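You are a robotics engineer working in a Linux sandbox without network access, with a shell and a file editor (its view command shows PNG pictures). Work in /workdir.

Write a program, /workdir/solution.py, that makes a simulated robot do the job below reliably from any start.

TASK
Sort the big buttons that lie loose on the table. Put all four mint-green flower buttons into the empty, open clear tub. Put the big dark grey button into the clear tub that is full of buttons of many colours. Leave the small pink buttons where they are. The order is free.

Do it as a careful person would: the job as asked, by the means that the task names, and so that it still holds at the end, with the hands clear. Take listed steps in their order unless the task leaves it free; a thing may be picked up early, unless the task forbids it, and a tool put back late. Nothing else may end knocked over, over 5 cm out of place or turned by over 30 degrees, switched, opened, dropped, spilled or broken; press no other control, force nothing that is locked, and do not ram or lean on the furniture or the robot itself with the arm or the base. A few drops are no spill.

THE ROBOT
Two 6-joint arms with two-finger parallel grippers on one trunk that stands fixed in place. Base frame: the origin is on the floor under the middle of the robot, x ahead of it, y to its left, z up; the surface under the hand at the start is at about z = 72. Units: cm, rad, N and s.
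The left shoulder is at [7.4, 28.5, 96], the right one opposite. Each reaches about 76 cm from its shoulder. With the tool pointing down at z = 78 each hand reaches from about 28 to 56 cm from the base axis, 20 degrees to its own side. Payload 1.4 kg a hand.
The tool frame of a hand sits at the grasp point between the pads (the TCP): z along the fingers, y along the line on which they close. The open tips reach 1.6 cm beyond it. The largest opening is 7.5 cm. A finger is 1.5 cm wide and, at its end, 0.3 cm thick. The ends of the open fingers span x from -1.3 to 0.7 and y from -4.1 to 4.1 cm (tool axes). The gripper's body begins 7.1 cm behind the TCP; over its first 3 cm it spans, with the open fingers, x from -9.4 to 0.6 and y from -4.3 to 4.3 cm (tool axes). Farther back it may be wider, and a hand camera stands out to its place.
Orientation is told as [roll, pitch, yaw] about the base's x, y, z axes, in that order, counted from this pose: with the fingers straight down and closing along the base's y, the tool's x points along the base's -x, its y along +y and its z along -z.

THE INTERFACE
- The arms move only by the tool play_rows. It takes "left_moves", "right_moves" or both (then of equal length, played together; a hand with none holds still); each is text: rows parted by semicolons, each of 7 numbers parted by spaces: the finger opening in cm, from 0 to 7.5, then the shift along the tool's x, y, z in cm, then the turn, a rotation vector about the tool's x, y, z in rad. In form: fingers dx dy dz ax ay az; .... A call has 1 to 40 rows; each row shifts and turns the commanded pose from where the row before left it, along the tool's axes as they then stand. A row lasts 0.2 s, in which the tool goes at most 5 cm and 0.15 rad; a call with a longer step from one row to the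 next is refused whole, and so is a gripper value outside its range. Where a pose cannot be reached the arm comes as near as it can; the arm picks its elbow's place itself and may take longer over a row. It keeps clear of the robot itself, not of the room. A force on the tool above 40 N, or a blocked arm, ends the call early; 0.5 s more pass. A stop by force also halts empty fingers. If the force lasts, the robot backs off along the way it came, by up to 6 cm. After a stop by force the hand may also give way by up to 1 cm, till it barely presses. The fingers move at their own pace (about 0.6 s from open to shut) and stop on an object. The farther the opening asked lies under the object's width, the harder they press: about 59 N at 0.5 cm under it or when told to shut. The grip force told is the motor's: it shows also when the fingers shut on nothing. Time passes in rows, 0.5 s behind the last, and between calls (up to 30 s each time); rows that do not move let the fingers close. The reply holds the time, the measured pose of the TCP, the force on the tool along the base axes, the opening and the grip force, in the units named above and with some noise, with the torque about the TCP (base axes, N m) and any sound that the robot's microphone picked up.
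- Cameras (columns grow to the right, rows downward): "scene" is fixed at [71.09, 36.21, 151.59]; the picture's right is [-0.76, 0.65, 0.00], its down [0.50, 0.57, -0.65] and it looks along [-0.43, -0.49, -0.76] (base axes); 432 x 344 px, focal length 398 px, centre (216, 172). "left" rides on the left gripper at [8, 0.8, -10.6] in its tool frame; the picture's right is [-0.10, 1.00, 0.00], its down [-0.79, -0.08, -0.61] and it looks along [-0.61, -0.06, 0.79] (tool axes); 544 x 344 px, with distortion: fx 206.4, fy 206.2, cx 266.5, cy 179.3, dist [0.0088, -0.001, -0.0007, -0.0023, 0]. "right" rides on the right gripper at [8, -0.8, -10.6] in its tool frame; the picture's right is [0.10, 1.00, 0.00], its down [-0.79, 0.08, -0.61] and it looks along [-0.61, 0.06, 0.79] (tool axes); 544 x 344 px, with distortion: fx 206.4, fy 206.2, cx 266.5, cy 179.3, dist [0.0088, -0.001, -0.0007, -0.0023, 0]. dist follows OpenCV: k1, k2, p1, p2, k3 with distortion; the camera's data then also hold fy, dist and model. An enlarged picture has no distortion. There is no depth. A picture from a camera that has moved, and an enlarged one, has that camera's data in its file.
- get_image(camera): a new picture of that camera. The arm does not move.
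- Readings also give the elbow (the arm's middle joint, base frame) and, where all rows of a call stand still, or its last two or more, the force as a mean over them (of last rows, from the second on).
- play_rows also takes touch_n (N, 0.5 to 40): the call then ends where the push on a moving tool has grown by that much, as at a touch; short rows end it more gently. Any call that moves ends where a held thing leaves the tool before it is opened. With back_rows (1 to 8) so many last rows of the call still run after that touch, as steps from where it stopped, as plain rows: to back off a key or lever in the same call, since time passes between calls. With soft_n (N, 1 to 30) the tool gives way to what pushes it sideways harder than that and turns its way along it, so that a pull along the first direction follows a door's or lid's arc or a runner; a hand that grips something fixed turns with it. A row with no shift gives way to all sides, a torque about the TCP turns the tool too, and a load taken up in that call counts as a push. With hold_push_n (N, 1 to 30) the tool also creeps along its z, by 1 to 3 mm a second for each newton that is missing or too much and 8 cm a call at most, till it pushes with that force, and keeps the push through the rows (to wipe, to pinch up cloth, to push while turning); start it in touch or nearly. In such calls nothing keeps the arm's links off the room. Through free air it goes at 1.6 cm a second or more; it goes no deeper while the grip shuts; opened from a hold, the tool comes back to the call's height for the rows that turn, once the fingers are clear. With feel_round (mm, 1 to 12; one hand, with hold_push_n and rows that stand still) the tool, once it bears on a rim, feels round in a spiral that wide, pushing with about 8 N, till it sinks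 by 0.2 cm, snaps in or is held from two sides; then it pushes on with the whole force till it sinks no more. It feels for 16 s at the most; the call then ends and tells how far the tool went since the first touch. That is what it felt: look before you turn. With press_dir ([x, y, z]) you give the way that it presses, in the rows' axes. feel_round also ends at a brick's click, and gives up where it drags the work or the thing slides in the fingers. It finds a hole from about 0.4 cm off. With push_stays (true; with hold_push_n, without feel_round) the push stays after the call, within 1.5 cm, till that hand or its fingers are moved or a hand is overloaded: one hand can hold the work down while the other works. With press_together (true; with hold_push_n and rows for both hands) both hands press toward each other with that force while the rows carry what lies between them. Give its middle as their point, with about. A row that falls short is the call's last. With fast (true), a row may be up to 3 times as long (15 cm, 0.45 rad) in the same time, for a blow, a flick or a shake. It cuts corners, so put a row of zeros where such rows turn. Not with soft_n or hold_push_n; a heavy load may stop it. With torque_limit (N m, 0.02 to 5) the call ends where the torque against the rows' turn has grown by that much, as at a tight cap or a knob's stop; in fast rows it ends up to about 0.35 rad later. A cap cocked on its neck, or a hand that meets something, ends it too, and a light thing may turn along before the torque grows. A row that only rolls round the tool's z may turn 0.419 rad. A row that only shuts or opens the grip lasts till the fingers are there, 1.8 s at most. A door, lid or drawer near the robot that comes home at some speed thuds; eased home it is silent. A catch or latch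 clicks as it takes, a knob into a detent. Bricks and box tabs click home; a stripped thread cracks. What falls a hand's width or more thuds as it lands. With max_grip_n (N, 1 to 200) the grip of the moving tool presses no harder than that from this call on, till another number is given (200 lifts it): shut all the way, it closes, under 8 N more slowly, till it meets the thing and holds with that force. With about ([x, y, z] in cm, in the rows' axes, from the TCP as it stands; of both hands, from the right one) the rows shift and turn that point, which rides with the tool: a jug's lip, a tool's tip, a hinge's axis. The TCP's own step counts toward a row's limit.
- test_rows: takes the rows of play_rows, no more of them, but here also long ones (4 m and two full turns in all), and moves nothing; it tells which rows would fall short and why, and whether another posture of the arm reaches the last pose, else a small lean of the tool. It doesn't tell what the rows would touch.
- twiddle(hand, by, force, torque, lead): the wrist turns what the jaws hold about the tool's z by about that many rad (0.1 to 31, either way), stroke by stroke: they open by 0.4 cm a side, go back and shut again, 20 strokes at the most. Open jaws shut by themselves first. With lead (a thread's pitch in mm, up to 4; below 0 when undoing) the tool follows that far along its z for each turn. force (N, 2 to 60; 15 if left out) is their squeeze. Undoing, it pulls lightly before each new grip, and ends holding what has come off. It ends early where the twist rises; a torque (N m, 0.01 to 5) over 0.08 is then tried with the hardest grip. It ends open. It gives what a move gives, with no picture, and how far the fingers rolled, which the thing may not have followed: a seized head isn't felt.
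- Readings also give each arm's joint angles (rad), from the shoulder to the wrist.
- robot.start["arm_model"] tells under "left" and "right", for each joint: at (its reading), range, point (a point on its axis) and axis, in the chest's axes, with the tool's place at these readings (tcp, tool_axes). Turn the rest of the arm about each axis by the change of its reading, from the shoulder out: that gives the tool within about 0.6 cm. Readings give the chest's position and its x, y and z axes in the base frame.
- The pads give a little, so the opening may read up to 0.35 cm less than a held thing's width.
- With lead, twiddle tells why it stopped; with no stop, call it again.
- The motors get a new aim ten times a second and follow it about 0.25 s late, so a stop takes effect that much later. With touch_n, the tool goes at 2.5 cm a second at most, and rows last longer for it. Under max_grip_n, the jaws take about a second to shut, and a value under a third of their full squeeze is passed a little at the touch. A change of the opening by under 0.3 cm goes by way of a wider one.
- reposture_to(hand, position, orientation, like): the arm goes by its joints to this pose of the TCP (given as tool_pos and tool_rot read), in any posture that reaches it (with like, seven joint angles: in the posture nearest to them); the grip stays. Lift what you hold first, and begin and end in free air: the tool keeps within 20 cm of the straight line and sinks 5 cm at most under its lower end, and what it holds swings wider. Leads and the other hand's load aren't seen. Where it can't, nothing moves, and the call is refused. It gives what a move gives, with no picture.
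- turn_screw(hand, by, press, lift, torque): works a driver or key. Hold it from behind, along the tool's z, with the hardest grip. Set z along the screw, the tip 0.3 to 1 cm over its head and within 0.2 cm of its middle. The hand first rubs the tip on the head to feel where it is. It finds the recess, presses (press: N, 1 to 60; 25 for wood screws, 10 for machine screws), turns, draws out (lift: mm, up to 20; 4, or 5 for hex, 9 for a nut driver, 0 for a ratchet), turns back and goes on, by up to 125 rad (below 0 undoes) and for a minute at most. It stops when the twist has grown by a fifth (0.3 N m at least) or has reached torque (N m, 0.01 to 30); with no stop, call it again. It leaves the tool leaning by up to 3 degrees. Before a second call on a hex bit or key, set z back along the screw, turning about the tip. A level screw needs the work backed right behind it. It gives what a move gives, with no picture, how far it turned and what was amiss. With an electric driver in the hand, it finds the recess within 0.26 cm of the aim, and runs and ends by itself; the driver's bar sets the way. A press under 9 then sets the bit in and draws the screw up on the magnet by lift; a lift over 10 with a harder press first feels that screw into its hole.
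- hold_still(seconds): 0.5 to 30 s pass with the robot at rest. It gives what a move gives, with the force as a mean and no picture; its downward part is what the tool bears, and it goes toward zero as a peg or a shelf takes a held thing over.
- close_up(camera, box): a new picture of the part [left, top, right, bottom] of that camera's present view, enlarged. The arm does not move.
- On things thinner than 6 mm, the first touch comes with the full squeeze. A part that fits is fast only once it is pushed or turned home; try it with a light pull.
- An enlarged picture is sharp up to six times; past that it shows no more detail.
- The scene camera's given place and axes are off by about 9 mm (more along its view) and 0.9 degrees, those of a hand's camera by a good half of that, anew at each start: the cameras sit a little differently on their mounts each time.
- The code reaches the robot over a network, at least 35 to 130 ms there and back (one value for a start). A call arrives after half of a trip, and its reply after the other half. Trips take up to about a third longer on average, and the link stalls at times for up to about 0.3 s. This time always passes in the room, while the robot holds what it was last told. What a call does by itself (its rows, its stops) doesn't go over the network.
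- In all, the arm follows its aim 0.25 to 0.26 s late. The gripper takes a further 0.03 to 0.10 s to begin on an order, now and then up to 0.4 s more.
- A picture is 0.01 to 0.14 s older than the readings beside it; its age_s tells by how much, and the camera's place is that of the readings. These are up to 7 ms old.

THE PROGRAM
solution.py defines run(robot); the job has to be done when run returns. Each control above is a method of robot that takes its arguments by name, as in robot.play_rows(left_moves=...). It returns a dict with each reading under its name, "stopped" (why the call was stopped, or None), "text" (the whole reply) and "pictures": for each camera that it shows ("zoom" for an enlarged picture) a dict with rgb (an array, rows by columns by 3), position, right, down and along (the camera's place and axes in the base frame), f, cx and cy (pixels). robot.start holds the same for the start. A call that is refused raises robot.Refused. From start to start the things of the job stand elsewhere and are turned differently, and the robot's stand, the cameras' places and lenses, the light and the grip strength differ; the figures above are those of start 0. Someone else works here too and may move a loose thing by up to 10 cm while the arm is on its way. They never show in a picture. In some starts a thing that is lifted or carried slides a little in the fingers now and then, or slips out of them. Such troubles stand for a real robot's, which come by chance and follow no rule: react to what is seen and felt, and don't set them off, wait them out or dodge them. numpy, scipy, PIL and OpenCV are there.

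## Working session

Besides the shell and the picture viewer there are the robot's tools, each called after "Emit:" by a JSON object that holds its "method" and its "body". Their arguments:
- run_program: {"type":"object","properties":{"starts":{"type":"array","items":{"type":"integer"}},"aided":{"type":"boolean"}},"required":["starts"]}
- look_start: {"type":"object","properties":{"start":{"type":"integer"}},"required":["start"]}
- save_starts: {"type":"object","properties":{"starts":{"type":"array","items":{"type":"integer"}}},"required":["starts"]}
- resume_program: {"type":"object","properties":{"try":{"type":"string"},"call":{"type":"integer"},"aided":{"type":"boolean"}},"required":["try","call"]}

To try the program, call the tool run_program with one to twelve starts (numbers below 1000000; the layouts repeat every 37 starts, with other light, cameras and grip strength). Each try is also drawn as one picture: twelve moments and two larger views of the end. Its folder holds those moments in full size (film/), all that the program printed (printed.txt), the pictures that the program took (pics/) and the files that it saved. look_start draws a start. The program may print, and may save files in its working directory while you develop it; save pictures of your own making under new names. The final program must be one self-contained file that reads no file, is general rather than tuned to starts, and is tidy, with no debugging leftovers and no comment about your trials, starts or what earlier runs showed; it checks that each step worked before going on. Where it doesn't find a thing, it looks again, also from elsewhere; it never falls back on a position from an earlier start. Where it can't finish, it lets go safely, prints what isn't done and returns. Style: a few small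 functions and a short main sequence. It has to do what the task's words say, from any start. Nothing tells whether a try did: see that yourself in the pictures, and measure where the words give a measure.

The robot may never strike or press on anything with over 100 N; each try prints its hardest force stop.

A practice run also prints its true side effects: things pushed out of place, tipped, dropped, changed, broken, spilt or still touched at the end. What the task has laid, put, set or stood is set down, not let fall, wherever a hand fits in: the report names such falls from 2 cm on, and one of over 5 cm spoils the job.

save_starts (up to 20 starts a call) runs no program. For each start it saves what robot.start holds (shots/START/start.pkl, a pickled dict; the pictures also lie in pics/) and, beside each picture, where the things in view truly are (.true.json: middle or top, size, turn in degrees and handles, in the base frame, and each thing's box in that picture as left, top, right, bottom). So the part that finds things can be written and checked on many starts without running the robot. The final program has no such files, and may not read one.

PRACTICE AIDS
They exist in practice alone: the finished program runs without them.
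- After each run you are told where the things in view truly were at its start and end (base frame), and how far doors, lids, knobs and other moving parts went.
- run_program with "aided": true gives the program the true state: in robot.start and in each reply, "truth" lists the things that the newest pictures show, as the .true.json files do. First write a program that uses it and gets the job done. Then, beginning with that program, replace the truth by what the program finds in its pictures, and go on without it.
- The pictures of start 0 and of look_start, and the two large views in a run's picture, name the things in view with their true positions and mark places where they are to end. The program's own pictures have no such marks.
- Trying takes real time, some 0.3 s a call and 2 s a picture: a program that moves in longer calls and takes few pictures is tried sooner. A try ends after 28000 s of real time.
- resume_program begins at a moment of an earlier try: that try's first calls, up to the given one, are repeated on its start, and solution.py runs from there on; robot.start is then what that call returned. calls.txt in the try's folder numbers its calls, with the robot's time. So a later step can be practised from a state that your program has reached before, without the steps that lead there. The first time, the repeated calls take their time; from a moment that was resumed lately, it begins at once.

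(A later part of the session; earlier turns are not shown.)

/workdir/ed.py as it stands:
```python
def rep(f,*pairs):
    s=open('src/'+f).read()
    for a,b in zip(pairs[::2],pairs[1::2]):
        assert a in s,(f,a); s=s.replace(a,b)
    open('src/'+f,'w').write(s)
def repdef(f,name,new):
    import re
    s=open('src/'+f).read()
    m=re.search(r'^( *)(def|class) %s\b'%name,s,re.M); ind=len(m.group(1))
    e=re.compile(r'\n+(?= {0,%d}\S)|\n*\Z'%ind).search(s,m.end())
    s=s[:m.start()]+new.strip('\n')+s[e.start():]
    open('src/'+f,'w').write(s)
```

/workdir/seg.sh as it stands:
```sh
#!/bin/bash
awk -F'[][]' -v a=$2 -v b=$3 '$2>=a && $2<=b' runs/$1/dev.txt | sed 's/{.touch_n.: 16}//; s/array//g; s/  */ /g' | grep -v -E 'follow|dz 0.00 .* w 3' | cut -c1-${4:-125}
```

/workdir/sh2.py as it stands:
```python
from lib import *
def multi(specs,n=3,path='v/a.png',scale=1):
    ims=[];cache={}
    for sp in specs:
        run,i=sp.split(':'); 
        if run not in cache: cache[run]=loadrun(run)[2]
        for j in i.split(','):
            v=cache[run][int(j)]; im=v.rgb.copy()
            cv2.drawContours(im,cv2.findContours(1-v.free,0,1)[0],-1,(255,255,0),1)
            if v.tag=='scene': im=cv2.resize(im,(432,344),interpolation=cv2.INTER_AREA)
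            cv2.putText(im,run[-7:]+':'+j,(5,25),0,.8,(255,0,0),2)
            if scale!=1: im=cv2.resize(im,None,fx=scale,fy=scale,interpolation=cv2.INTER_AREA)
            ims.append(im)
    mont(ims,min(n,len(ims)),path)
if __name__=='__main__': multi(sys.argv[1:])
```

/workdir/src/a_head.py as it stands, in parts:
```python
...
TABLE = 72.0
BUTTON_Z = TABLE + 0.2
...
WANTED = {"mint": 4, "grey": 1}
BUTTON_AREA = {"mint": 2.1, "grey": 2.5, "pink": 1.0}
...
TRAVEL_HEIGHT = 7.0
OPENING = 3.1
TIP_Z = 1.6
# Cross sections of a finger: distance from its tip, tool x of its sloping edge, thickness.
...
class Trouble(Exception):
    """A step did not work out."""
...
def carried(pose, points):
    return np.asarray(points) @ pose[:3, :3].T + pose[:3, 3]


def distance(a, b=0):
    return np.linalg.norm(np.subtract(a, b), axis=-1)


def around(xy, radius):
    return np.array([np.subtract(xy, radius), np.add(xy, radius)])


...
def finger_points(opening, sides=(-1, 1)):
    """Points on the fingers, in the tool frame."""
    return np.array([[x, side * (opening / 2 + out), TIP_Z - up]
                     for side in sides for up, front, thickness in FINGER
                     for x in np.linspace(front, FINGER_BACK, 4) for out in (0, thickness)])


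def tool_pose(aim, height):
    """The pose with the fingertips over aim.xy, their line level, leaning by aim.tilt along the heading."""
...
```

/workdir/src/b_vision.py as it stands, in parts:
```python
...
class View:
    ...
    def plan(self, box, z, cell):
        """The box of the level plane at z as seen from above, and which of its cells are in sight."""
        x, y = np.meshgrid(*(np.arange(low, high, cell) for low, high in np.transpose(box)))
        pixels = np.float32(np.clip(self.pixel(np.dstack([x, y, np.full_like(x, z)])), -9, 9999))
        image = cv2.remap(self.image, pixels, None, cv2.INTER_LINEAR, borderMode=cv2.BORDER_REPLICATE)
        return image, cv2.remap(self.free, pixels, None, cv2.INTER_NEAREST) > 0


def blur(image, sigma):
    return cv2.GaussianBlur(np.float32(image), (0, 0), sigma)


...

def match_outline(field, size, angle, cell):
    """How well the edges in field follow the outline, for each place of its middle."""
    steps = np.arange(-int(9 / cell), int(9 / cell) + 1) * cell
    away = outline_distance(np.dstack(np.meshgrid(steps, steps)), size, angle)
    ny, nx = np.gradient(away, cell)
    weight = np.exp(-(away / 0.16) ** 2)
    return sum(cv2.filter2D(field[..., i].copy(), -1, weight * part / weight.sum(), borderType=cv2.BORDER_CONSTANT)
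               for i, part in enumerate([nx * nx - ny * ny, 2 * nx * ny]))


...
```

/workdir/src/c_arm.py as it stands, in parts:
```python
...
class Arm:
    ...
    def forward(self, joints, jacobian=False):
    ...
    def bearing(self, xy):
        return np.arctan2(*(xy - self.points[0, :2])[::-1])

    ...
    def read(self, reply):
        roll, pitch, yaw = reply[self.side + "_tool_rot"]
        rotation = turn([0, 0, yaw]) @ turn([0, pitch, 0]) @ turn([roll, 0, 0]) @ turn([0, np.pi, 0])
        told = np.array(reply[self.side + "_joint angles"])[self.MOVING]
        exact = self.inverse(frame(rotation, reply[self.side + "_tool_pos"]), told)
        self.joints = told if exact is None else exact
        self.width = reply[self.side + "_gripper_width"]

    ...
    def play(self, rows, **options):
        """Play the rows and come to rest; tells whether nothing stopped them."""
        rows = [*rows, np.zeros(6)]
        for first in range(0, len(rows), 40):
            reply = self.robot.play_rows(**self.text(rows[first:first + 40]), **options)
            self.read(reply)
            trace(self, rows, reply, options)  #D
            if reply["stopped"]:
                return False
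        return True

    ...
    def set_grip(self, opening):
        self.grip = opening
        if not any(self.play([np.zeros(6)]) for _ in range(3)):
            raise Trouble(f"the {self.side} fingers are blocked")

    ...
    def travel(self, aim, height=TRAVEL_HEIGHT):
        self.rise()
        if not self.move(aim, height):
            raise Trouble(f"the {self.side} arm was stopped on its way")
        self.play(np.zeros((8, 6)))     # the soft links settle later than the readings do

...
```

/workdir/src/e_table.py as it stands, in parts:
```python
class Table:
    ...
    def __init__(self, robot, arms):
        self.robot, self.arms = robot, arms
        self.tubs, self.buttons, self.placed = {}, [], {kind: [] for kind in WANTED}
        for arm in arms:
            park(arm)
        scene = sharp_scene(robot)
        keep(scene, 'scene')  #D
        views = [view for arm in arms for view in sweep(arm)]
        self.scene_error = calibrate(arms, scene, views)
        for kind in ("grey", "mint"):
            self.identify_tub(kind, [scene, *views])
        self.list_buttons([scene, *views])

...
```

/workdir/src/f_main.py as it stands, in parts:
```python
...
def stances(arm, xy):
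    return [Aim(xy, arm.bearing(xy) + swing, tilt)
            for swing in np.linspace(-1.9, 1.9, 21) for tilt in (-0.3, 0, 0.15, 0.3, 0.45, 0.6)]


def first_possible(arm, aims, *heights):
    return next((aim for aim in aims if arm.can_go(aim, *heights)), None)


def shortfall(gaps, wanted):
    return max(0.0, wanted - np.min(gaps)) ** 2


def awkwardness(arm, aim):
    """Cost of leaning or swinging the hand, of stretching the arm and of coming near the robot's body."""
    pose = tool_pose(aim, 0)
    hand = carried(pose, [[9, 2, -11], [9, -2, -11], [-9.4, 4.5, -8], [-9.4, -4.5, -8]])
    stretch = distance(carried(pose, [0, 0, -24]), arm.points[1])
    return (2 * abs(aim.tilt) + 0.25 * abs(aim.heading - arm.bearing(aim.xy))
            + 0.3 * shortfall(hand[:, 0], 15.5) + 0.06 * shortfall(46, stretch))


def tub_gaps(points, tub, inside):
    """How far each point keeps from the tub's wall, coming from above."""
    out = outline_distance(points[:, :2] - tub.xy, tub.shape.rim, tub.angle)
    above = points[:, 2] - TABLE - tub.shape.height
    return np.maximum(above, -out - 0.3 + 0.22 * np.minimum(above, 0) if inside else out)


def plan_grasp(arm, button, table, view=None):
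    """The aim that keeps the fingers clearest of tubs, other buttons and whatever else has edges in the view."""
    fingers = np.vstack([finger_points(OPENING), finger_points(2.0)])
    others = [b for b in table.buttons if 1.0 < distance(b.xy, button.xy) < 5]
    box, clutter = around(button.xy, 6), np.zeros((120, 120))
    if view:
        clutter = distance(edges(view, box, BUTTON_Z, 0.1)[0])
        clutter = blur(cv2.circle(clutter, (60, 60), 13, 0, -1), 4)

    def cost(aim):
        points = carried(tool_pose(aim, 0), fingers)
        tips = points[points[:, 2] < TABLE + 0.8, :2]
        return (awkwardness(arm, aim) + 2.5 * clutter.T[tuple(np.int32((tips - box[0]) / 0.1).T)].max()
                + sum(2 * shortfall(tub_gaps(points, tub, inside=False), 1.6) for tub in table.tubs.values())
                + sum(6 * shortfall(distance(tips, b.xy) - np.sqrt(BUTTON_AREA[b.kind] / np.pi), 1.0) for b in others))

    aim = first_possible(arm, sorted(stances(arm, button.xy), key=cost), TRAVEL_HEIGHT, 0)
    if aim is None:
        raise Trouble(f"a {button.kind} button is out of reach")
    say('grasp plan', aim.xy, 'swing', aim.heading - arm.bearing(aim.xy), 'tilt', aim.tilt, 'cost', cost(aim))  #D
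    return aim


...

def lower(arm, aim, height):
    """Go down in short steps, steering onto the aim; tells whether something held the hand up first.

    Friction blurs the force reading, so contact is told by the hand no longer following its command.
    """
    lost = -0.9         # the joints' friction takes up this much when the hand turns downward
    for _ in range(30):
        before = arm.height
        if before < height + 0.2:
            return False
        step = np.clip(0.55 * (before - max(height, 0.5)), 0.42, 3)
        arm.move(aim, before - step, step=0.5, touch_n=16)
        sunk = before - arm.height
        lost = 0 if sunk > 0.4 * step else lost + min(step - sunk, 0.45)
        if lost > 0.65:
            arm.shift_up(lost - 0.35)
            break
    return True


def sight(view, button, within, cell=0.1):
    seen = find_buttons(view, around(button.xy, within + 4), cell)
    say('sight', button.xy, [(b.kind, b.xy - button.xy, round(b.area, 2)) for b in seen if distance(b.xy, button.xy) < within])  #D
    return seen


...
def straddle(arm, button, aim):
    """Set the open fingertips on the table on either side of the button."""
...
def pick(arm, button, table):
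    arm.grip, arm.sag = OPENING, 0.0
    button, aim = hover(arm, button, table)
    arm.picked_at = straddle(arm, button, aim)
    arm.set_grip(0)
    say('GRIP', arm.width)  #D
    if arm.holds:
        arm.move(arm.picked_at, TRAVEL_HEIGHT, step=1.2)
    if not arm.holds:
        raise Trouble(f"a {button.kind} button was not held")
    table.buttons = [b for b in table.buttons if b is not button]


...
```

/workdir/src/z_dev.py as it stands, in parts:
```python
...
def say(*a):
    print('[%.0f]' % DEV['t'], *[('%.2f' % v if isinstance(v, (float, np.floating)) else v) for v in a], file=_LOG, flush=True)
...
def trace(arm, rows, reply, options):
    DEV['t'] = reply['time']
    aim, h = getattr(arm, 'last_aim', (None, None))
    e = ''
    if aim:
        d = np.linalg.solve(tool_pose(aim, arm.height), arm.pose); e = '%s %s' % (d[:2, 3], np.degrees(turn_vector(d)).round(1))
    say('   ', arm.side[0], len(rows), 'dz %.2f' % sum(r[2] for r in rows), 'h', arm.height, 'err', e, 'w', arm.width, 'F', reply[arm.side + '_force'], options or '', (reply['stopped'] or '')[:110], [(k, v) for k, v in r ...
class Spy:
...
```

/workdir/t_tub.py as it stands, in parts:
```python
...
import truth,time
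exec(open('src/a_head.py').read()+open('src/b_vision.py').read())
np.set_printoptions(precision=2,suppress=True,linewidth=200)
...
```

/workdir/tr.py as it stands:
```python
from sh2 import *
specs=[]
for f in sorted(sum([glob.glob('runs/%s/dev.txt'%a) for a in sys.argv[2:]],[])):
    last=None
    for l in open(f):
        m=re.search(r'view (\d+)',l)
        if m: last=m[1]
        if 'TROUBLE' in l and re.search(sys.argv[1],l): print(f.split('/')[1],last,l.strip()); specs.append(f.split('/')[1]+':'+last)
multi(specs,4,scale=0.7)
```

View /workdir/v/a.png

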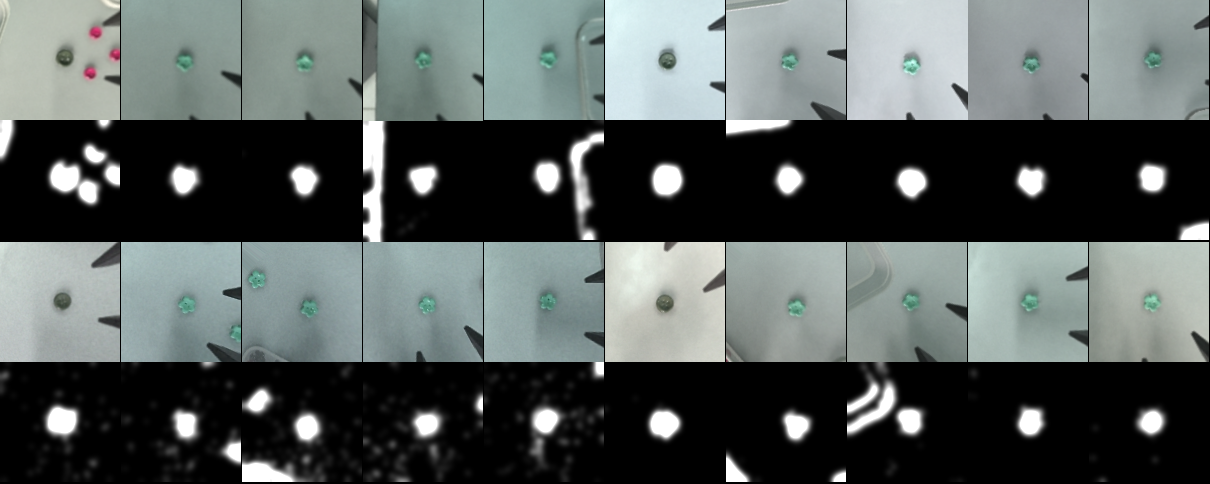

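```bash
cd /workdir && cat > e1.py <<'EOF'
from ed import *
repdef('c_arm.py','move','''
    def move(self, aim, height, step=3.5):
        self.last_aim = aim, height  #D
        return self.play(self.rows(aim, height, step))

    def press(self, rows):
        """Play the rows while the hand sinks, about 0.3 cm a row, until it rests lightly on something."""
        return self.play(rows, hold_push_n=4, press_dir=(-self.forward(self.joints)[2, :3]).tolist())

    def lower(self, aim, height):
        """Sink to the height, steering onto the aim; tells whether something held the hand up first."""
        self.last_aim = aim, height  #D
        stalled = 0
        for _ in range(30):
            before = self.height
            if before < height + 0.3 or stalled >= 5:
                break
            rows = self.rows(aim, before, 1.0) if before > 0.9 and not stalled else [STILL]
            rows += [STILL] * int(np.clip(2 * (before - max(height, 0) - 2), 0, 4))
            self.press(rows)
            stalled = stalled + len(rows) + 1 if self.height > before - 0.12 else 0
        return self.height >= height + 0.3
''')
repdef('c_arm.py','shift_up','''
    def shift_up(self, rise):
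        steps = int(rise) + 1
        self.play([np.r_[self.forward(self.joints)[2, :3] * rise / steps, 0, 0, 0]] * steps)
''')
repdef('c_arm.py','set_grip','''
    def pinch(self):
        self.grip = 0
        self.press([STILL] * 3)

    def open(self, opening):
        self.grip = opening
        if not any(self.play([STILL]) for _ in range(3)):
            raise Trouble(f"the {self.side} fingers are blocked")
''')
rep('c_arm.py','rows = [*rows, np.zeros(6)]','rows = [*rows, STILL]','self.play(np.zeros((8, 6)))     #','self.play([STILL] * 8)      #')
rep('a_head.py','OPENING = 3.1\n','STILL = np.zeros(6)\nOPENING = 3.1\n')
s=open('src/f_main.py').read()
a=s.index('def lower('); b=s.index('def sight(')
s=s[:a]+s[b:]
s=s.replace('lower(arm, ','arm.lower(').replace('arm.set_grip(0)','arm.pinch()').replace('arm.set_grip(','arm.open(')
open('src/f_main.py','w').write(s)
rep('b_vision.py','def match_outline(','''def clutter(view, xy, radius, cell):
    """How thickly sharp edges, which shadows do not have, lie on the table around the button at xy."""
    image, seen = view.plan(around(xy, radius), BUTTON_Z, cell)
    sharp = np.abs(blur(image.mean(2), 0.8) - blur(image.mean(2), 2)) > 0.016
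    away = distance(np.dstack(np.indices(seen.shape)) * cell, radius)
    return blur(sharp & ndimage.minimum_filter(seen, 13) & (away > 1.6), 0.4 / cell)


def match_outline(''')
repdef('f_main.py','plan_grasp','''
def plan_grasp(arm, button, table, view=None):
    """The aim that keeps the fingers clearest of tubs, other buttons and clutter, and has not failed before."""
    fingers = np.vstack([finger_points(OPENING), finger_points(2.0)])
    others = [b for b in table.buttons if 1.0 < distance(b.xy, button.xy) < 5]
    failed = [aim for aim in table.tried if distance(aim.xy, button.xy) < 1.0]
    crowded = clutter(view, button.xy, 6, 0.1) if view else np.zeros((120, 120))

    def cost(aim):
        points = carried(tool_pose(aim, 0), fingers)
        tips = points[points[:, 2] < TABLE + 0.8, :2]
        return (awkwardness(arm, aim) + 6 * crowded.T[tuple(np.int32((tips - button.xy + 6) / 0.1).T)].max()
                + sum(abs(aim.heading - old.heading) + 2 * abs(aim.tilt - old.tilt) < 0.5 for old in failed)
                + sum(2 * shortfall(tub_gaps(points, tub, inside=False), 1.6) for tub in table.tubs.values())
                + sum(6 * shortfall(distance(tips, b.xy) - np.sqrt(BUTTON_AREA[b.kind] / np.pi), 1.0) for b in others))

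    aim = first_possible(arm, sorted(stances(arm, button.xy), key=cost), TRAVEL_HEIGHT, 0)
    if aim is None:
        raise Trouble(f"a {button.kind} button is out of reach")
    say('grasp plan', aim.xy, 'swing', aim.heading - arm.bearing(aim.xy), 'tilt', aim.tilt, 'cost', cost(aim))  #D
    return aim
''')
rep('f_main.py','''    arm.picked_at = straddle(arm, button, aim)
''','''    table.tried.append(aim)
    arm.picked_at = straddle(arm, button, aim)
''','shortfall(46, stretch)','shortfall(45, stretch)','(-0.3, 0, 0.15, 0.3, 0.45, 0.6)','np.linspace(-0.45, 0.6, 8)')
rep('e_table.py','self.tubs, self.buttons, self.placed = {}, [], {kind: [] for kind in WANTED}','''self.tubs, self.buttons = {}, []
        self.tried, self.placed = [], {kind: [] for kind in WANTED}''')
rep('z_dev.py',"options or ''","'P' if options else ''")
EOF
python3 e1.py && python3 build.py && grep -n 'set_grip\|touch_n' solution.py
```

```text
843 lines
```

Emit:
{"method": "run_program", "body": {"starts": [2,4,5,10,21,23,24,25]}}

```text
start 2: the program ran to its end; ended at 454 s after 321 calls; force stops 0; side effects: none; picture: runs/013_start2/film.png
truly, at the start (base frame, cm): 18 mm spare flower button middle [45.7, -17.6, 72.2], turned 65.0 degrees; sorting tub middle [26.9, -22.5, 74.0], turned -73.0 degrees; 18 mm spare flower button middle [25.0, -4.4, 72.2], turned -45.0 degrees; 18 mm spare flower button middle [35.8, -16.4, 72.2], turned 168.0 degrees; 18 mm spare flower button middle [27.7, -36.0, 72.2], turned -140.0 degrees; 18 mm spare button middle [35.1, 26.7, 72.2], turned -169.0 degrees; mixed button tub top [28.9, 6.4, 72.2], turned -5.0 degrees; mixed button tub middle [28.9, 6.4, 74.3], turned -5.0 degrees; 15 mm flower button middle [27.6,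 7.6, 73.0], turned -123.0 degrees; 12.5 mm button middle [28.0, 5.2, 73.1], turned 116.0 degrees; 15 mm flower button middle [26.0, 8.0, 73.0], turned 94.0 degrees; 15 mm button middle [27.0, 6.3, 73.0], turned -28.0 degrees; 15 mm flower button middle [28.4, 4.0, 73.0], turned 7.0 degrees; 12.5 mm button middle [27.1, 9.0, 72.9], turned 64.0 degrees; 12.5 mm flower button middle [26.1, 6.8, 72.8], turned 156.0 degrees; 15 mm button middle [25.8, 5.4, 72.8], turned -169.0 degrees
truly, at the end (base frame, cm): 18 mm spare flower button middle [27.6, -21.6, 72.4], turned -22.0 degrees; sorting tub middle [26.9, -22.5, 74.0], turned -73.0 degrees; 18 mm spare flower button middle [28.1, -22.8, 72.6], turned 121.0 degrees; 18 mm spare flower button middle [26.4, -23.2, 72.4], turned -110.0 degrees; 18 mm spare flower button middle [25.5, -21.9, 72.5], turned 167.0 degrees; 18 mm spare button middle [28.7, 6.2, 73.5], turned 107.0 degrees; mixed button tub top [28.9, 6.4, 72.2], turned -5.0 degrees; shirt button tub lid middle [53.0, -44.0, 75.9], turned -82.0 degrees; sorting tub lid middle [48.5, -32.5, 72.3], turned -6.0 degrees; shirt button tub middle [53.0, -44.0, 74.0], turned -82.0 degrees; scale tare button middle [48.7, -67.0, 73.9], slid to -0.0 (shut 0.0, open 0.2); 10 mm button middle [26.4, 12.4, 72.6], turned -102.0 degrees; 12.5 mm domed button middle [28.2, 12.3, 72.6], turned 144.0 degrees; 12.5 mm flower button middle [26.5, 11.8, 72.7], turned -5.0 degrees; 15 mm domed button middle [28.9, 11.8, 72.6], turned 172.0 degrees; 12.5 mm flower button middle [27.5, 11.4, 72.4], turned -38.0 degrees
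truly, parts that move: scale tare button slides from 0 (shut) to 2 (open) mm: -0 at the start, -0 to -0 on the way, -0 at the end
All big buttons are sorted.

start 4: the program ran to its end; ended at 498 s after 378 calls; force stops 0; side effects: none; picture: runs/013_start4/film.png
truly, at the start (base frame, cm): 18 mm spare flower button middle [49.0, -0.7, 72.2], turned 64.0 degrees; sorting tub middle [28.0, -15.3, 74.0], turned 150.0 degrees; 18 mm spare flower button middle [36.2, -9.9, 72.2], turned 171.0 degrees; 18 mm spare flower button middle [24.7, 1.2, 72.2], turned 3.0 degrees; 18 mm spare flower button middle [38.1, -31.7, 72.2], turned -41.0 degrees; 18 mm spare button middle [25.6, 22.9, 72.2], turned -79.0 degrees; mixed button tub top [38.5, 8.3, 72.2], turned -132.0 degrees; 12.5 mm flower button middle [33.7, 8.3, 72.8], turned 13.0 degrees; 15 mm domed button middle [32.6, 10.2, 72.5], turned -64.0 degrees; 15 mm domed button middle [33.8, 9.5, 72.7], turned 45.0 degrees; 15 mm button middle [34.4, 10.4, 72.8], turned 9.0 degrees; 12.5 mm button middle [34.7, 9.1, 72.8], turned -92.0 degrees; 10 mm button middle [33.8, 11.6, 72.6], turned 162.0 degrees; 10 mm button middle [35.4, 7.2, 72.9], turned -178.0 degrees; 12.5 mm button middle [34.3, 8.0, 72.4], turned 137.0 degrees; 15 mm flower button middle [35.9, 9.5, 72.8], turned 63.0 degrees
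truly, at the end (base frame, cm): 18 mm spare flower button middle [27.6, -15.9, 72.4], turned 84.0 degrees; sorting tub middle [28.0, -15.3, 74.0], turned 150.0 degrees; 18 mm spare flower button middle [26.2, -17.7, 72.4], turned -159.0 degrees; 18 mm spare flower button middle [27.1, -16.3, 72.7], turned 5.0 degrees; 18 mm spare flower button middle [28.4, -14.3, 72.4], turned 20.0 degrees; 18 mm spare button middle [38.3, 8.3, 73.5], turned 172.0 degrees; mixed button tub top [38.5, 8.3, 72.2], turned -132.0 degrees; shirt button tub lid middle [58.0, -44.0, 75.9], turned -82.0 degrees; 12.5 mm flower button middle [36.0, 14.1, 72.7], turned -50.0 degrees; 12.5 mm domed button middle [36.4, 13.9, 72.4], turned -135.0 degrees; sorting tub lid middle [53.5, -32.5, 72.3], turned -6.0 degrees; 15 mm flower button middle [37.3, 13.5, 73.1], turned -95.0 degrees; 12.5 mm flower button middle [34.6, 12.6, 72.6], turned -102.0 degrees; 15 mm flower button middle [37.2, 13.4, 72.8], turned -50.0 degrees; 12.5 mm domed button middle [35.8, 12.9, 72.5], turned 129.0 degrees; shirt button tub middle [58.0, -44.0, 74.0], turned -82.0 degrees
truly, parts that move: scale tare button slides from 0 (shut) to 2 (open) mm: -0 at the start, -0 to -0 on the way, -0 at the end
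To be tried again: no grey button is under the fingers.
All big buttons are sorted.

start 5: the program ran to its end; ended at 536 s after 394 calls; force stops 0; side effects: none; picture: runs/013_start5/film.png
truly, at the start (base frame, cm): 18 mm spare flower button middle [48.4, -10.5, 72.2], turned 13.0 degrees; sorting tub middle [38.1, -20.8, 74.0], turned 135.0 degrees; 18 mm spare flower button middle [32.6, -9.7, 72.2], turned 70.0 degrees; 18 mm spare flower button middle [29.3, -23.1, 72.2], turned -115.0 degrees; 18 mm spare flower button middle [26.8, -33.5, 72.2], turned -30.0 degrees; 18 mm spare button middle [36.7, 17.0, 72.2], turned -2.0 degrees; mixed button tub top [42.2, 5.2, 72.2], turned 7.0 degrees; 15 mm flower button middle [39.1, 6.2, 73.0], turned 106.0 degrees; 15 mm flower button middle [39.6, 0.5, 73.1], turned 44.0 degrees; 15 mm button middle [39.3, 3.6, 72.8], turned -158.0 degrees; 15 mm flower button middle [39.5, 2.6, 72.7], turned 49.0 degrees; 15 mm flower button middle [38.9, 7.8, 72.7], turned 38.0 degrees; 15 mm button middle [40.3, 4.7, 73.0], turned -17.0 degrees; 12.5 mm button middle [39.9, 7.3, 72.9], turned 76.0 degrees; 12.5 mm button middle [40.4, 1.5, 72.7], turned 15.0 degrees; 10 mm button middle [40.8, 2.6, 72.8], turned -25.0 degrees
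truly, at the end (base frame, cm): 18 mm spare flower button middle [36.7, -23.4, 72.4], turned 62.0 degrees; sorting tub middle [38.7, -20.7, 74.0], turned 136.0 degrees; 18 mm spare flower button middle [37.7, -21.5, 72.4], turned 86.0 degrees; 18 mm spare flower button middle [39.4, -20.3, 72.4], turned -114.0 degrees; 18 mm spare flower button middle [38.3, -19.1, 72.4], turned -66.0 degrees; 18 mm spare button middle [40.7, 3.1, 73.3], turned -5.0 degrees; mixed button tub top [42.2, 5.2, 72.2], turned 7.0 degrees; shirt button tub lid middle [58.0, -44.0, 75.9], turned -82.0 degrees; sorting tub lid middle [53.5, -32.5, 72.3], turned -6.0 degrees; shirt button tub middle [58.0, -44.0, 74.0], turned -82.0 degrees
truly, parts that move: scale tare button slides from 0 (shut) to 2 (open) mm: -0 at the start, -0 to -0 on the way, -0 at the end
To be tried again: a mint button was not held.
All big buttons are sorted.

start 10: the program ran to its end; ended at 402 s after 305 calls; force stops 0; side effects: none; picture: runs/013_start10/film.png
truly, at the start (base frame, cm): 18 mm spare flower button middle [47.5, 1.0, 72.2], turned 17.0 degrees; sorting tub middle [54.9, -11.3, 74.0], turned 58.0 degrees; 18 mm spare flower button middle [42.3, -1.8, 72.2], turned 40.0 degrees; 18 mm spare flower button middle [44.5, -9.1, 72.2], turned -178.0 degrees; 18 mm spare flower button middle [48.6, -30.4, 72.2], turned -79.0 degrees; 18 mm spare button middle [38.1, 25.9, 72.2], turned -20.0 degrees; mixed button tub top [42.2, 11.9, 72.2], turned 28.0 degrees; 12.5 mm button middle [37.9, 14.0, 72.9], turned 98.0 degrees; 12.5 mm flower button middle [37.3, 15.1, 72.7], turned 28.0 degrees; 15 mm flower button middle [38.9, 11.7, 73.0], turned 127.0 degrees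; 15 mm flower button middle [38.2, 13.1, 72.7], turned 59.0 degrees; 12.5 mm button middle [39.3, 13.1, 72.9], turned 97.0 degrees; 15 mm domed button middle [38.8, 15.0, 72.7], turned 131.0 degrees; 15 mm flower button middle [40.4, 12.2, 73.0], turned -90.0 degrees; 12.5 mm button middle [39.6, 15.6, 72.9], turned 30.0 degrees; 12.5 mm domed button middle [38.5, 16.5, 72.6], turned 177.0 degrees
truly, at the end (base frame, cm): 18 mm spare flower button middle [55.4, -12.8, 72.4], turned 32.0 degrees; sorting tub middle [54.9, -11.3, 74.0], turned 58.0 degrees; 18 mm spare flower button middle [53.9, -11.3, 72.4], turned 71.0 degrees; 18 mm spare flower button middle [52.5, -10.0, 72.4], turned 100.0 degrees; 18 mm spare flower button middle [55.5, -10.3, 72.4], turned 0.0 degrees; 18 mm spare button middle [41.9, 12.0, 73.5], turned -134.0 degrees; mixed button tub top [42.2, 11.9, 72.2], turned 28.0 degrees; 12.5 mm domed button middle [38.5, 16.5, 72.6], turned 177.0 degrees; 10 mm button middle [36.9, 15.6, 72.6], turned -69.0 degrees; 15 mm button middle [41.7, 18.0, 72.7], turned -162.0 degrees; 12.5 mm button middle [40.5, 17.4, 72.4], turned -138.0 degrees; 15 mm domed button middle [39.3, 16.5, 72.6], turned -156.0 degrees; 12.5 mm flower button middle [37.3, 15.1, 72.7], turned 27.0 degrees; 15 mm flower button middle [40.7, 16.7, 72.8], turned -32.0 degrees; 12.5 mm flower button middle [38.3, 15.3, 72.4], turned -6.0 degrees; 12.5 mm button middle [39.6, 15.6, 72.9], turned 30.0 degrees
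All big buttons are sorted.

start 21: the program ran to its end; ended at 545 s after 402 calls; force stops 0; side effects: none; picture: runs/013_start21/film.png
truly, at the start (base frame, cm): 18 mm spare flower button middle [51.5, -2.3, 72.2], turned 77.0 degrees; sorting tub middle [23.1, -22.6, 74.0], turned 8.0 degrees; 18 mm spare flower button middle [21.5, 1.2, 72.2], turned 104.0 degrees; 18 mm spare flower button middle [35.6, -8.4, 72.2], turned -43.0 degrees; 18 mm spare flower button middle [31.2, -20.7, 72.2], turned -33.0 degrees; 18 mm spare button middle [33.0, 21.8, 72.2], turned -160.0 degrees; mixed button tub top [33.8, 12.3, 72.2], turned 88.0 degrees; mixed button tub middle [33.8, 12.3, 74.3], turned 88.0 degrees; 15 mm flower button middle [32.3, 9.3, 73.0], turned -173.0 degrees; 15 mm flower button middle [32.6, 10.9, 73.0], turned -30.0 degrees; 15 mm button middle [34.0, 10.4, 73.0], turned 65.0 degrees; 12.5 mm button middle [31.3, 10.4, 72.9], turned 157.0 degrees; 12.5 mm button middle [29.8, 9.6, 72.9], turned 159.0 degrees; 12.5 mm flower button middle [33.5, 9.4, 72.8], turned -110.0 degrees; 12.5 mm button middle [35.0, 11.5, 73.1], turned -151.0 degrees; 15 mm button middle [35.0, 9.2, 72.8], turned -76.0 degrees
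truly, at the end (base frame, cm): sorting tub middle [23.1, -22.6, 74.0], turned 8.0 degrees; 18 mm spare button middle [32.5, 12.4, 73.2], turned -153.0 degrees; mixed button tub top [33.8, 12.3, 72.2], turned 88.0 degrees; shirt button tub lid middle [53.0, -39.0, 75.9], turned -82.0 degrees; thread spool middle [42.0, -71.0, 74.1], turned -90.0 degrees; 15 mm button middle [29.4, 15.4, 72.7], turned -1.0 degrees; 15 mm button middle [28.2, 14.8, 72.7], turned -102.0 degrees; 15 mm flower button middle [31.9, 15.4, 73.0], turned 119.0 degrees; 15 mm button middle [32.0, 15.4, 72.7], turned 17.0 degrees; 12.5 mm button middle [31.6, 15.4, 72.4], turned 141.0 degrees; shirt button tub middle [53.0, -39.0, 74.0], turned -82.0 degrees; 12.5 mm domed button middle [29.8, 14.2, 73.0], turned -96.0 degrees; 12.5 mm domed button middle [30.4, 14.4, 72.8], turned -126.0 degrees; 15 mm flower button middle [30.7, 14.5, 72.5], turned -156.0 degrees; 12.5 mm button middle [46.6, 25.7, 72.2], turned -50.0 degrees; 12.5 mm domed button middle [34.0, 15.1, 73.2], turned 21.0 degrees
truly, parts that move: scale tare button slides from 0 (shut) to 2 (open) mm: -0 at the start, -0 to -0 on the way, -0 at the end
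To be tried again: no grey button is under the fingers.
All big buttons are sorted.

start 23: the program ran to its end; ended at 1180 s after 1203 calls; force stops 0; side effects: none; picture: runs/013_start23/film.png
truly, at the start (base frame, cm): 18 mm spare flower button middle [24.6, -2.8, 72.2], turned -153.0 degrees; sorting tub middle [42.2, -15.4, 74.0], turned 145.0 degrees; 18 mm spare flower button middle [20.7, 3.9, 72.2], turned 179.0 degrees; 18 mm spare flower button middle [36.7, -1.3, 72.2], turned -27.0 degrees; 18 mm spare flower button middle [20.4, -29.6, 72.2], turned 164.0 degrees; 18 mm spare button middle [37.7, 33.9, 72.2], turned 68.0 degrees; mixed button tub top [34.5, 9.4, 72.2], turned 174.0 degrees; mixed button tub middle [34.5, 9.4, 74.3], turned 174.0 degrees; 12.5 mm domed button middle [31.7, 9.8, 73.2], turned 106.0 degrees; 10 mm button middle [31.8, 11.2, 72.9], turned 127.0 degrees; 15 mm flower button middle [33.6, 10.7, 72.9], turned -153.0 degrees; 15 mm domed button middle [32.0, 9.1, 73.0], turned -49.0 degrees; 15 mm flower button middle [35.0, 11.8, 73.0], turned -174.0 degrees; 15 mm flower button middle [31.3, 7.7, 73.0], turned -155.0 degrees; 12.5 mm button middle [35.4, 10.5, 73.1], turned -65.0 degrees; 12.5 mm flower button middle [33.0, 10.5, 72.8], turned 146.0 degrees
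truly, at the end (base frame, cm): 18 mm spare flower button middle [41.5, -16.3, 72.4], turned -152.0 degrees; sorting tub middle [42.2, -15.4, 74.0], turned 145.0 degrees; 18 mm spare flower button middle [20.7, 3.9, 72.2], turned 179.0 degrees; 18 mm spare flower button middle [41.0, -17.5, 72.6], turned 75.0 degrees; 18 mm spare flower button middle [43.0, -14.1, 72.4], turned -70.0 degrees; 18 mm spare button middle [32.9, 9.6, 73.4], turned 54.0 degrees; mixed button tub top [34.5, 9.4, 72.2], turned 174.0 degrees; shirt button tub lid middle [53.0, -44.0, 75.9], turned -82.0 degrees; sorting tub lid middle [48.5, -32.5, 72.3], turned -6.0 degrees; shirt button tub middle [53.0, -44.0, 74.0], turned -82.0 degrees; 15 mm domed button middle [32.6, 15.2, 72.5], turned -118.0 degrees; 10 mm button middle [34.4, 15.1, 72.6], turned 108.0 degrees; 15 mm flower button middle [32.4, 14.2, 72.4], turned -12.0 degrees; 15 mm domed button middle [32.7, 13.9, 72.7], turned -9.0 degrees; 12.5 mm flower button middle [35.7, 15.0, 72.6], turned -156.0 degrees; 12.5 mm flower button middle [31.7, 13.3, 72.8], turned -41.0 degrees
truly, parts that move: scale tare button slides from 0 (shut) to 2 (open) mm: -0 at the start, -0 to -0 on the way, -0 at the end
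To be tried again: the fingers did not come to rest beside the button.
To be tried again: the fingers did not come to rest beside the button.
To be tried again: the fingers did not come to rest beside the button.
To be tried again: the fingers met something above the table.
To be tried again: the fingers did not come to rest beside the button.
To be tried again: the fingers did not come to rest beside the button.
To be tried again: the fingers did not come to rest beside the button.
To be tried again: the fingers did not come to rest beside the button.
Not seen in their tubs: {'mint': 1}.

start 24: the program ran to its end; ended at 399 s after 296 calls; force stops 0; side effects: none; picture: runs/013_start24/film.png
truly, at the start (base frame, cm): 18 mm spare flower button middle [44.2, 2.7, 72.2], turned 32.0 degrees; sorting tub middle [46.0, -9.1, 74.0], turned -32.0 degrees; 18 mm spare flower button middle [38.3, -6.3, 72.2], turned 1.0 degrees; 18 mm spare flower button middle [34.6, -11.9, 72.2], turned -13.0 degrees; 18 mm spare flower button middle [27.1, -25.3, 72.2], turned -168.0 degrees; 18 mm spare button middle [27.1, 23.6, 72.2], turned -153.0 degrees; mixed button tub top [33.5, 10.5, 72.2], turned -37.0 degrees; 15 mm domed button middle [32.1, 4.5, 72.5], turned 30.0 degrees; 10 mm button middle [30.6, 5.6, 72.6], turned -103.0 degrees; 15 mm domed button middle [32.7, 5.7, 72.7], turned 140.0 degrees; 12.5 mm flower button middle [33.9, 5.7, 72.8], turned 107.0 degrees; 15 mm button middle [31.7, 6.3, 72.8], turned 104.0 degrees; 12.5 mm flower button middle [29.6, 6.3, 72.6], turned -8.0 degrees; 12.5 mm button middle [33.0, 6.6, 72.8], turned 3.0 degrees; 12.5 mm button middle [34.2, 6.4, 72.4], turned -128.0 degrees; 12.5 mm flower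 button middle [30.3, 6.9, 72.4], turned 92.0 degrees
truly, at the end (base frame, cm): 18 mm spare flower button middle [44.6, -11.4, 72.4], turned 46.0 degrees; sorting tub middle [46.0, -9.1, 74.0], turned -32.0 degrees; 18 mm spare flower button middle [46.0, -8.9, 72.4], turned -55.0 degrees; 18 mm spare flower button middle [45.5, -7.2, 72.4], turned -124.0 degrees; 18 mm spare flower button middle [44.2, -9.0, 72.5], turned 148.0 degrees; 18 mm spare button middle [32.1, 10.5, 73.4], turned -161.0 degrees; mixed button tub top [33.5, 10.5, 72.2], turned -37.0 degrees; 10 mm button middle [34.6, 16.9, 72.6], turned -134.0 degrees; 12.5 mm flower button middle [34.3, 16.4, 72.7], turned -37.0 degrees; shirt button tub lid middle [58.0, -39.0, 75.9], turned -82.0 degrees; 12.5 mm flower button middle [33.8, 15.9, 72.4], turned 102.0 degrees; 12.5 mm button middle [33.6, 15.3, 72.9], turned 33.0 degrees; thread spool middle [47.0, -71.0, 74.1], turned -90.0 degrees; 15 mm flower button middle [32.9, 14.6, 72.7], turned -6.0 degrees; 12.5 mm flower button middle [34.9, 15.5, 72.4], turned -70.0 degrees; 12.5 mm domed button middle [36.1, 15.8, 72.6], turned 112.0 degrees
truly, parts that move: scale tare button slides from 0 (shut) to 2 (open) mm: -0 at the start, -0 to -0 on the way, -0 at the end
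All big buttons are sorted.

start 25: the program ran to its end; ended at 725 s after 530 calls; force stops 0; side effects: none; picture: runs/013_start25/film.png
truly, at the start (base frame, cm): 18 mm spare flower button middle [54.2, -2.0, 72.2], turned 134.0 degrees; sorting tub middle [42.4, -14.9, 74.0], turned 29.0 degrees; 18 mm spare flower button middle [37.1, -1.7, 72.2], turned 68.0 degrees; 18 mm spare flower button middle [27.4, -20.6, 72.2], turned 12.0 degrees; 18 mm spare flower button middle [33.7, -32.3, 72.2], turned -39.0 degrees; 18 mm spare button middle [32.5, 29.1, 72.2], turned 120.0 degrees; mixed button tub top [40.0, 8.4, 72.2], turned -115.0 degrees; 12.5 mm flower button middle [35.4, 7.0, 72.8], turned 29.0 degrees; 15 mm button middle [35.5, 9.3, 72.8], turned 26.0 degrees; 15 mm domed button middle [33.8, 8.5, 72.5], turned -48.0 degrees; 15 mm domed button middle [35.1, 8.1, 72.7], turned 62.0 degrees; 12.5 mm button middle [36.1, 8.0, 72.8], turned -75.0 degrees; mixed button tub middle [40.0, 8.4, 74.3], turned -115.0 degrees; 10 mm button middle [34.6, 10.2, 72.6], turned 179.0 degrees; 10 mm button middle [37.4, 6.4, 72.9], turned -162.0 degrees; 15 mm flower button middle [37.2, 8.8, 72.8], turned 80.0 degrees
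truly, at the end (base frame, cm): 18 mm spare flower button middle [41.0, -14.8, 72.6], turned 78.0 degrees; sorting tub middle [42.4, -14.9, 74.0], turned 29.0 degrees; 18 mm spare flower button middle [41.4, -13.1, 72.4], turned 29.0 degrees; 18 mm spare flower button middle [42.1, -15.4, 72.4], turned 105.0 degrees; 18 mm spare flower button middle [41.1, -16.8, 72.6], turned 2.0 degrees; 18 mm spare button middle [39.6, 8.6, 73.5], turned 84.0 degrees; mixed button tub top [40.0, 8.4, 72.2], turned -115.0 degrees; shirt button tub lid middle [58.0, -44.0, 75.9], turned -82.0 degrees; sorting tub lid middle [53.5, -32.5, 72.3], turned -6.0 degrees; shirt button tub middle [58.0, -44.0, 74.0], turned -82.0 degrees; scale tare button middle [53.7, -67.0, 73.9], slid to -0.0 (shut 0.0, open 0.2); thread spool middle [47.0, -76.0, 74.1], turned -90.0 degrees
truly, parts that move: scale tare button slides from 0 (shut) to 2 (open) mm: -0 at the start, -0 to -0 on the way, -0 at the end
To be tried again: no grey button is under the fingers.
To be tried again: no mint button is under the fingers.
To be tried again: the fingers did not come to rest beside the button.
All big buttons are sorted.
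```

```bash
cd /workdir && python3 tr.py . '013_start4' '013_start5' '013_start21' '013_start25' 013_start23 | wc -l; grep -E 'grasp plan|TOUCH|MISS' runs/013_start23/dev.txt | sed 's/\[[0-9]*\] //; s/ sag.*//' | tr '\n' ' ' | sed 's/grasp plan/\n/g' | grep TOUCH | cut -c1-200
```

```text
14
 [36.   34.02] swing 0.00 tilt -0.00 cost 0.00 TOUCH 0.18 MISS [0.04 0.03] 
 [35.65 -1.44] swing -1.90 tilt -0.00 cost 1.18 TOUCH 0.57 MISS [0.41 0.09] TOUCH 0.02 MISS [0.43 0.04] TOUCH -0.02 MISS [0.46 0.09] TOUCH 0.68 MISS [0.84 0.01] 
 [19.38  3.85] swing 0.00 tilt -0.30 cost 0.60 TOUCH 1.16 MISS [0.95 0.11] TOUCH 0.02 MISS [0.71 0.07] TOUCH 0.01 MISS [0.74 0.07] TOUCH -0.01 MISS [0.68 0.06] 
 [23.58 -2.8 ] swing 0.00 tilt -0.00 cost 0.00 TOUCH 0.67 MISS [0.69 0.04] TOUCH -0.03 MISS [0.39 0.01] TOUCH 0.01 MISS [0.21 0.03] 
 [ 19.22 -29.87] swing 0.00 tilt -0.45 cost 0.91 TOUCH 0.60 MISS [0.65 0.02] TOUCH -0.03 MISS [0.64 0.  ] TOUCH 0.01 MISS [0.88 0.03] TOUCH 0.01 MISS [0.64 0.01] 
 [35.6  -1.29] swing -1.52 tilt -0.15 cost 1.34 TOUCH 0.64 MISS [0.55 0.26] TOUCH 0.43 MISS [0.61 0.09] TOUCH -0.41 MISS [0.02 0.09] 
 [ 19.29 -29.54] swing -1.33 tilt -0.15 cost 0.64 TOUCH 0.27 MISS [0.24 0.05] 
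 [19.43  4.03] swing -1.90 tilt -0.45 cost 1.68 TOUCH 0.90 MISS [0.78 0.12] TOUCH 0.02 MISS [0.41 0.  ] TOUCH -0.03 MISS [0.59 0.07] TOUCH 0.00 MISS [0.56 0.19] 
 [19.49  3.86] swing -1.90 tilt -0.45 cost 2.56 TOUCH 0.85 MISS [0.77 0.  ] TOUCH 0.04 MISS [0.53 0.18] TOUCH 0.03 MISS [0.53 0.08] TOUCH -0.02 MISS [0.59 0.09] 
 [19.46  3.8 ] swing 0.00 tilt -0.30 cost 2.60 TOUCH 1.17 MISS [1.25 0.15] TOUCH 0.02 MISS [0.73 0.16] TOUCH -0.05 MISS [0.95 0.1 ] TOUCH -0.01 MISS [0.75 0.08] 
 [19.47  3.87] swing -1.90 tilt -0.45 cost 3.55 TOUCH 0.89 MISS [0.79 0.04] TOUCH 0.02 MISS [0.51 0.07] TOUCH -0.01 MISS [0.55 0.03] TOUCH 0.01 MISS [0.52 0.07] 
```

View /workdir/v/a.png

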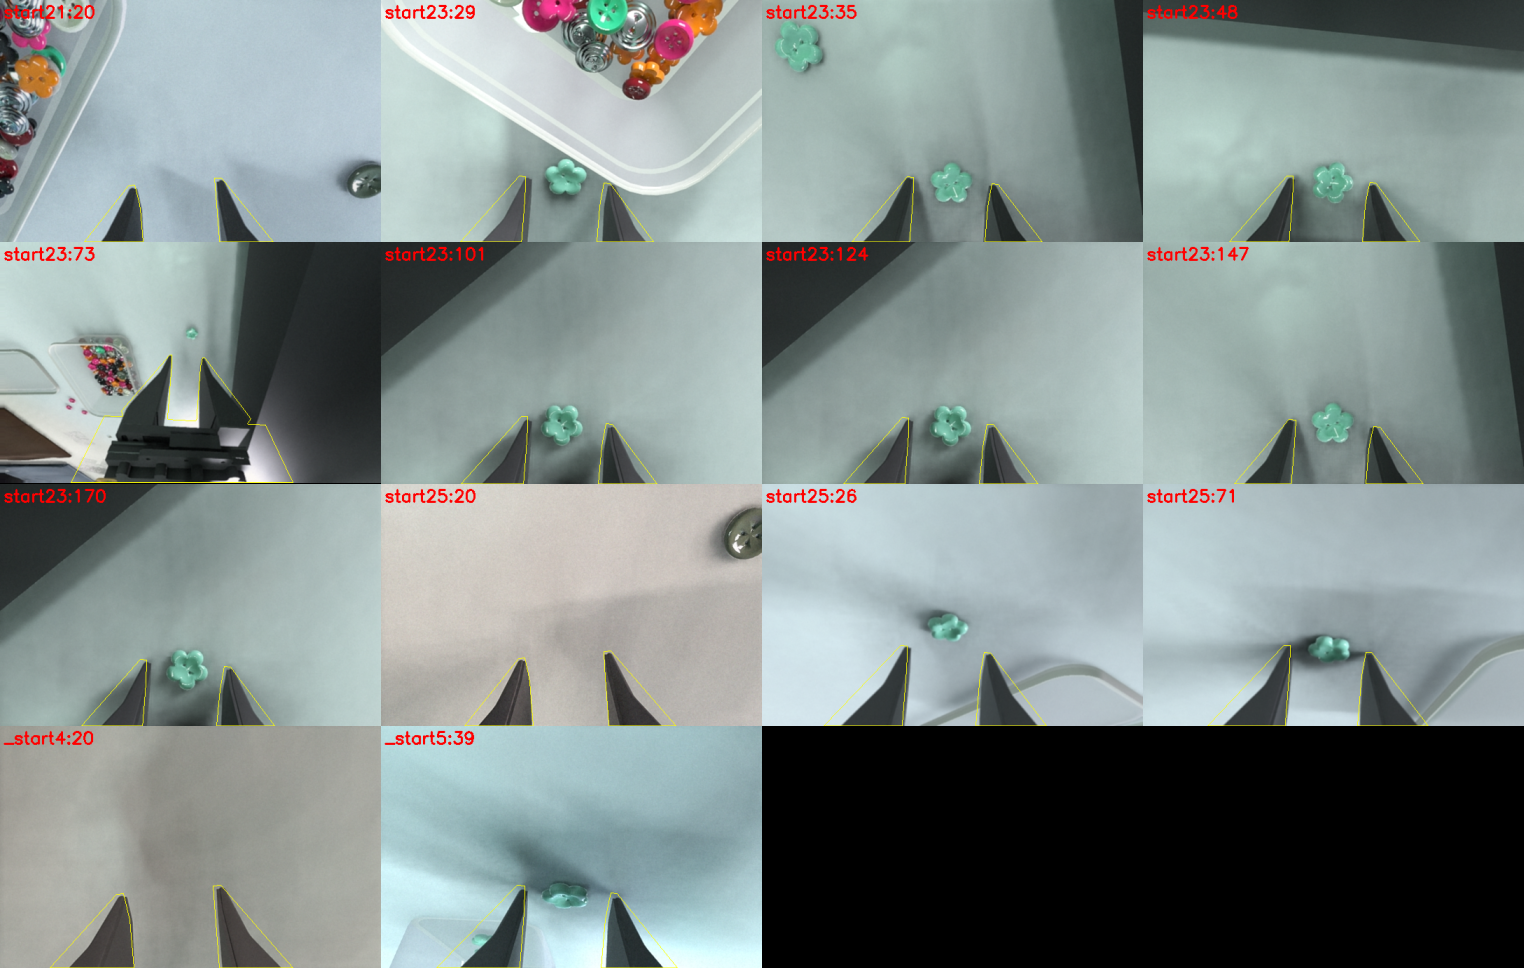

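```bash
cd /workdir && t=$(grep -m1 'TOUCH 1.16' runs/013_start23/dev.txt | tr -d '[' | cut -d']' -f1); ./seg.sh 013_start23 $((t-6)) $((t+12)) 100 | grep -v view; grep calib runs/013_start2[35]/dev.txt -h | cut -c1-260; echo; grep -B7 -m1 'no mint' runs/013_start25/dev.txt | cut -c1-100; grep -E 'grasp plan|TOUCH|MISS' runs/013_start25/dev.txt | sed 's/\[[0-9]*\] //; s/ sag.*//' | tr '\n' ' ' | sed 's/grasp plan/\n/g' | grep '\[ *5' | cut -c1-200; grep -B7 'not held' runs/013_start5/dev.txt | cut -c1-100
```

```text
[223] r 2 dz 0.10 h 1.95 err [-0.17 0.05] [-0.1 -0.1 -0. ] w 3.13 F [1.3, 4.5, -1.7] P 
[223] sight [19.38 3.85] [('mint', ([0.19, 0.14]), 2.22)]
[224] r 2 dz 0.09 h 1.77 err [-0.16 0.11] [-0.2 -0.5 -0. ] w 3.13 F [0.0, 0.9, 1.8] P 
[225] r 2 dz 0.15 h 1.43 err [-0.33 0. ] [-0.2 -0.9 -0. ] w 3.13 F [-1.3, -1.7, 1.9] P 
[226] r 2 dz 0.20 h 1.24 err [-0.17 -0.01] [ 0.1 -0.1 -0.1] w 3.13 F [-1.7, -1.7, 3.0] P 
[227] r 2 dz 0.14 h 1.20 err [-0.18 0.02] [-0.1 -0.1 -0.1] w 3.13 F [2.6, 5.5, 4.4] P 
[229] TOUCH 1.16 sag 0.00
[229] sight [19.38 3.85] [('mint', ([ 0.14, -0.24]), 2.15)]
[229] MISS [0.95 0.11]
[231] r 5 dz -2.89 h 0.50 err [ 0.11 -0.02] [-0. 1.2 -0.1] w 3.13 F [2.1, 5.6, -2.2] 
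[236] TOUCH 0.02 sag 1.16
[236] sight [19.38 3.85] [('mint', ([ 0.1 , -0.24]), 2.17)]
[236] MISS [0.71 0.07]
[238] r 5 dz -2.88 h 0.78 err [-0.02 0.09] [-0.1 1.4 -0.1] w 3.13 F [1.6, 4.0, -2.1] 
[61] calib n 67 groups [1, 1, 1, 1, 1, 2, 5, 6, 7, 8, 8, 8, 8, 10] rms 0.36 x [ 0.2 -0.5 -0.7  0.  -0.4  1.6 -0.6  0.1 -0.1  1.2 -0.3 -0.1  0.2 -0.1 -0.1 -0.8  0.   1.2  0.2 -0.6  0.7  0.3 -0.3 -1.  -0.2  0.2 -0.2  2.   0.1  0. ]
[64] calib n 72 groups [1, 1, 1, 1, 1, 2, 6, 7, 7, 7, 8, 8, 9, 13] rms 0.39 x [ 0.4 -0.3  2.3 -0.7 -0.4  0.2  1.8 -0.3  0.3 -0.5  0.9  1.   0.1 -0.7 -0.3  0.2  0.4  0.2 -1.4  0.   0.   1.1 -0.4  0.8  0.2  0.2  0.1  0.9  0.8 -1.8]

[172]     r 2 dz 0.00 h 0.81 err [-0.37  0.07] [ 0.   0.4 -0. ] w 3.13 F [0.5, 0.7, -1.4] P  
[173]     r 2 dz 0.00 h 0.81 err [-0.5   0.09] [0. 0. 0.] w 3.13 F [-2.3, -1.2, -0.5] P  
[174]     r 2 dz 0.00 h 0.86 err [-0.76  0.08] [-0.  -0.6 -0. ] w 3.13 F [-1.4, -2.0, 0.5] P  
[174] TOUCH 0.86 sag 1.00
[174]    view 26 True
[174] sight [54.01 -2.11] []
[174] sight [54.01 -2.11] []
[174] TROUBLE no mint button is under the fingers
 [53.28 -2.68] swing 0.00 tilt 0.30 cost 0.61 
 [54.01 -2.11] swing 0.00 tilt 0.45 cost 0.90 TOUCH 0.39 MISS [0.93 0.02] TOUCH 0.14 MISS [0.78 0.  ] TOUCH 0.47 MISS [1.12 0.08] TOUCH 0.86 
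 [53.28 -2.68] swing 0.38 tilt 0.30 cost 0.75 
 [53.78 -1.91] swing -0.57 tilt 0.45 cost 1.04 TOUCH 0.39 MISS [0.93 0.16] TOUCH 0.14 MISS [0.72 0.03] TOUCH -0.14 MISS [0.63 0.08] TOUCH 0.13 MISS [0.47 0.05] 
 [52.99 -2.67] swing 0.00 tilt 0.30 cost 0.60 
 [53.94 -2.12] swing 0.57 tilt 0.45 cost 1.04 TOUCH 0.36 MISS [0.39 0.02] TOUCH 0.25 MISS [0.82 0.16] TOUCH -0.23 MISS [0.   0.27] 
[331]     r 2 dz 0.00 h 0.01 err [-0.07  0.04] [-0.1 -0.1  0.1] w 3.08 F [-2.7, -1.0, 12.4] P  
[331] TOUCH 0.01 sag -0.13
[331]    view 39 True
[331] sight [ 29.71 -23.3 ] [('mint', array([0.11, 0.12]), 2.37)]
[331] MISS [0.08 0.09]
[333]     r 4 dz 0.00 h -0.04 err [-0.09  0.2 ] [-0.3 -0.7  0.1] w 0.00 F [-2.8, -0.9, 4.6] P  
[333] GRIP 0.00
[333] TROUBLE a mint button was not held
```

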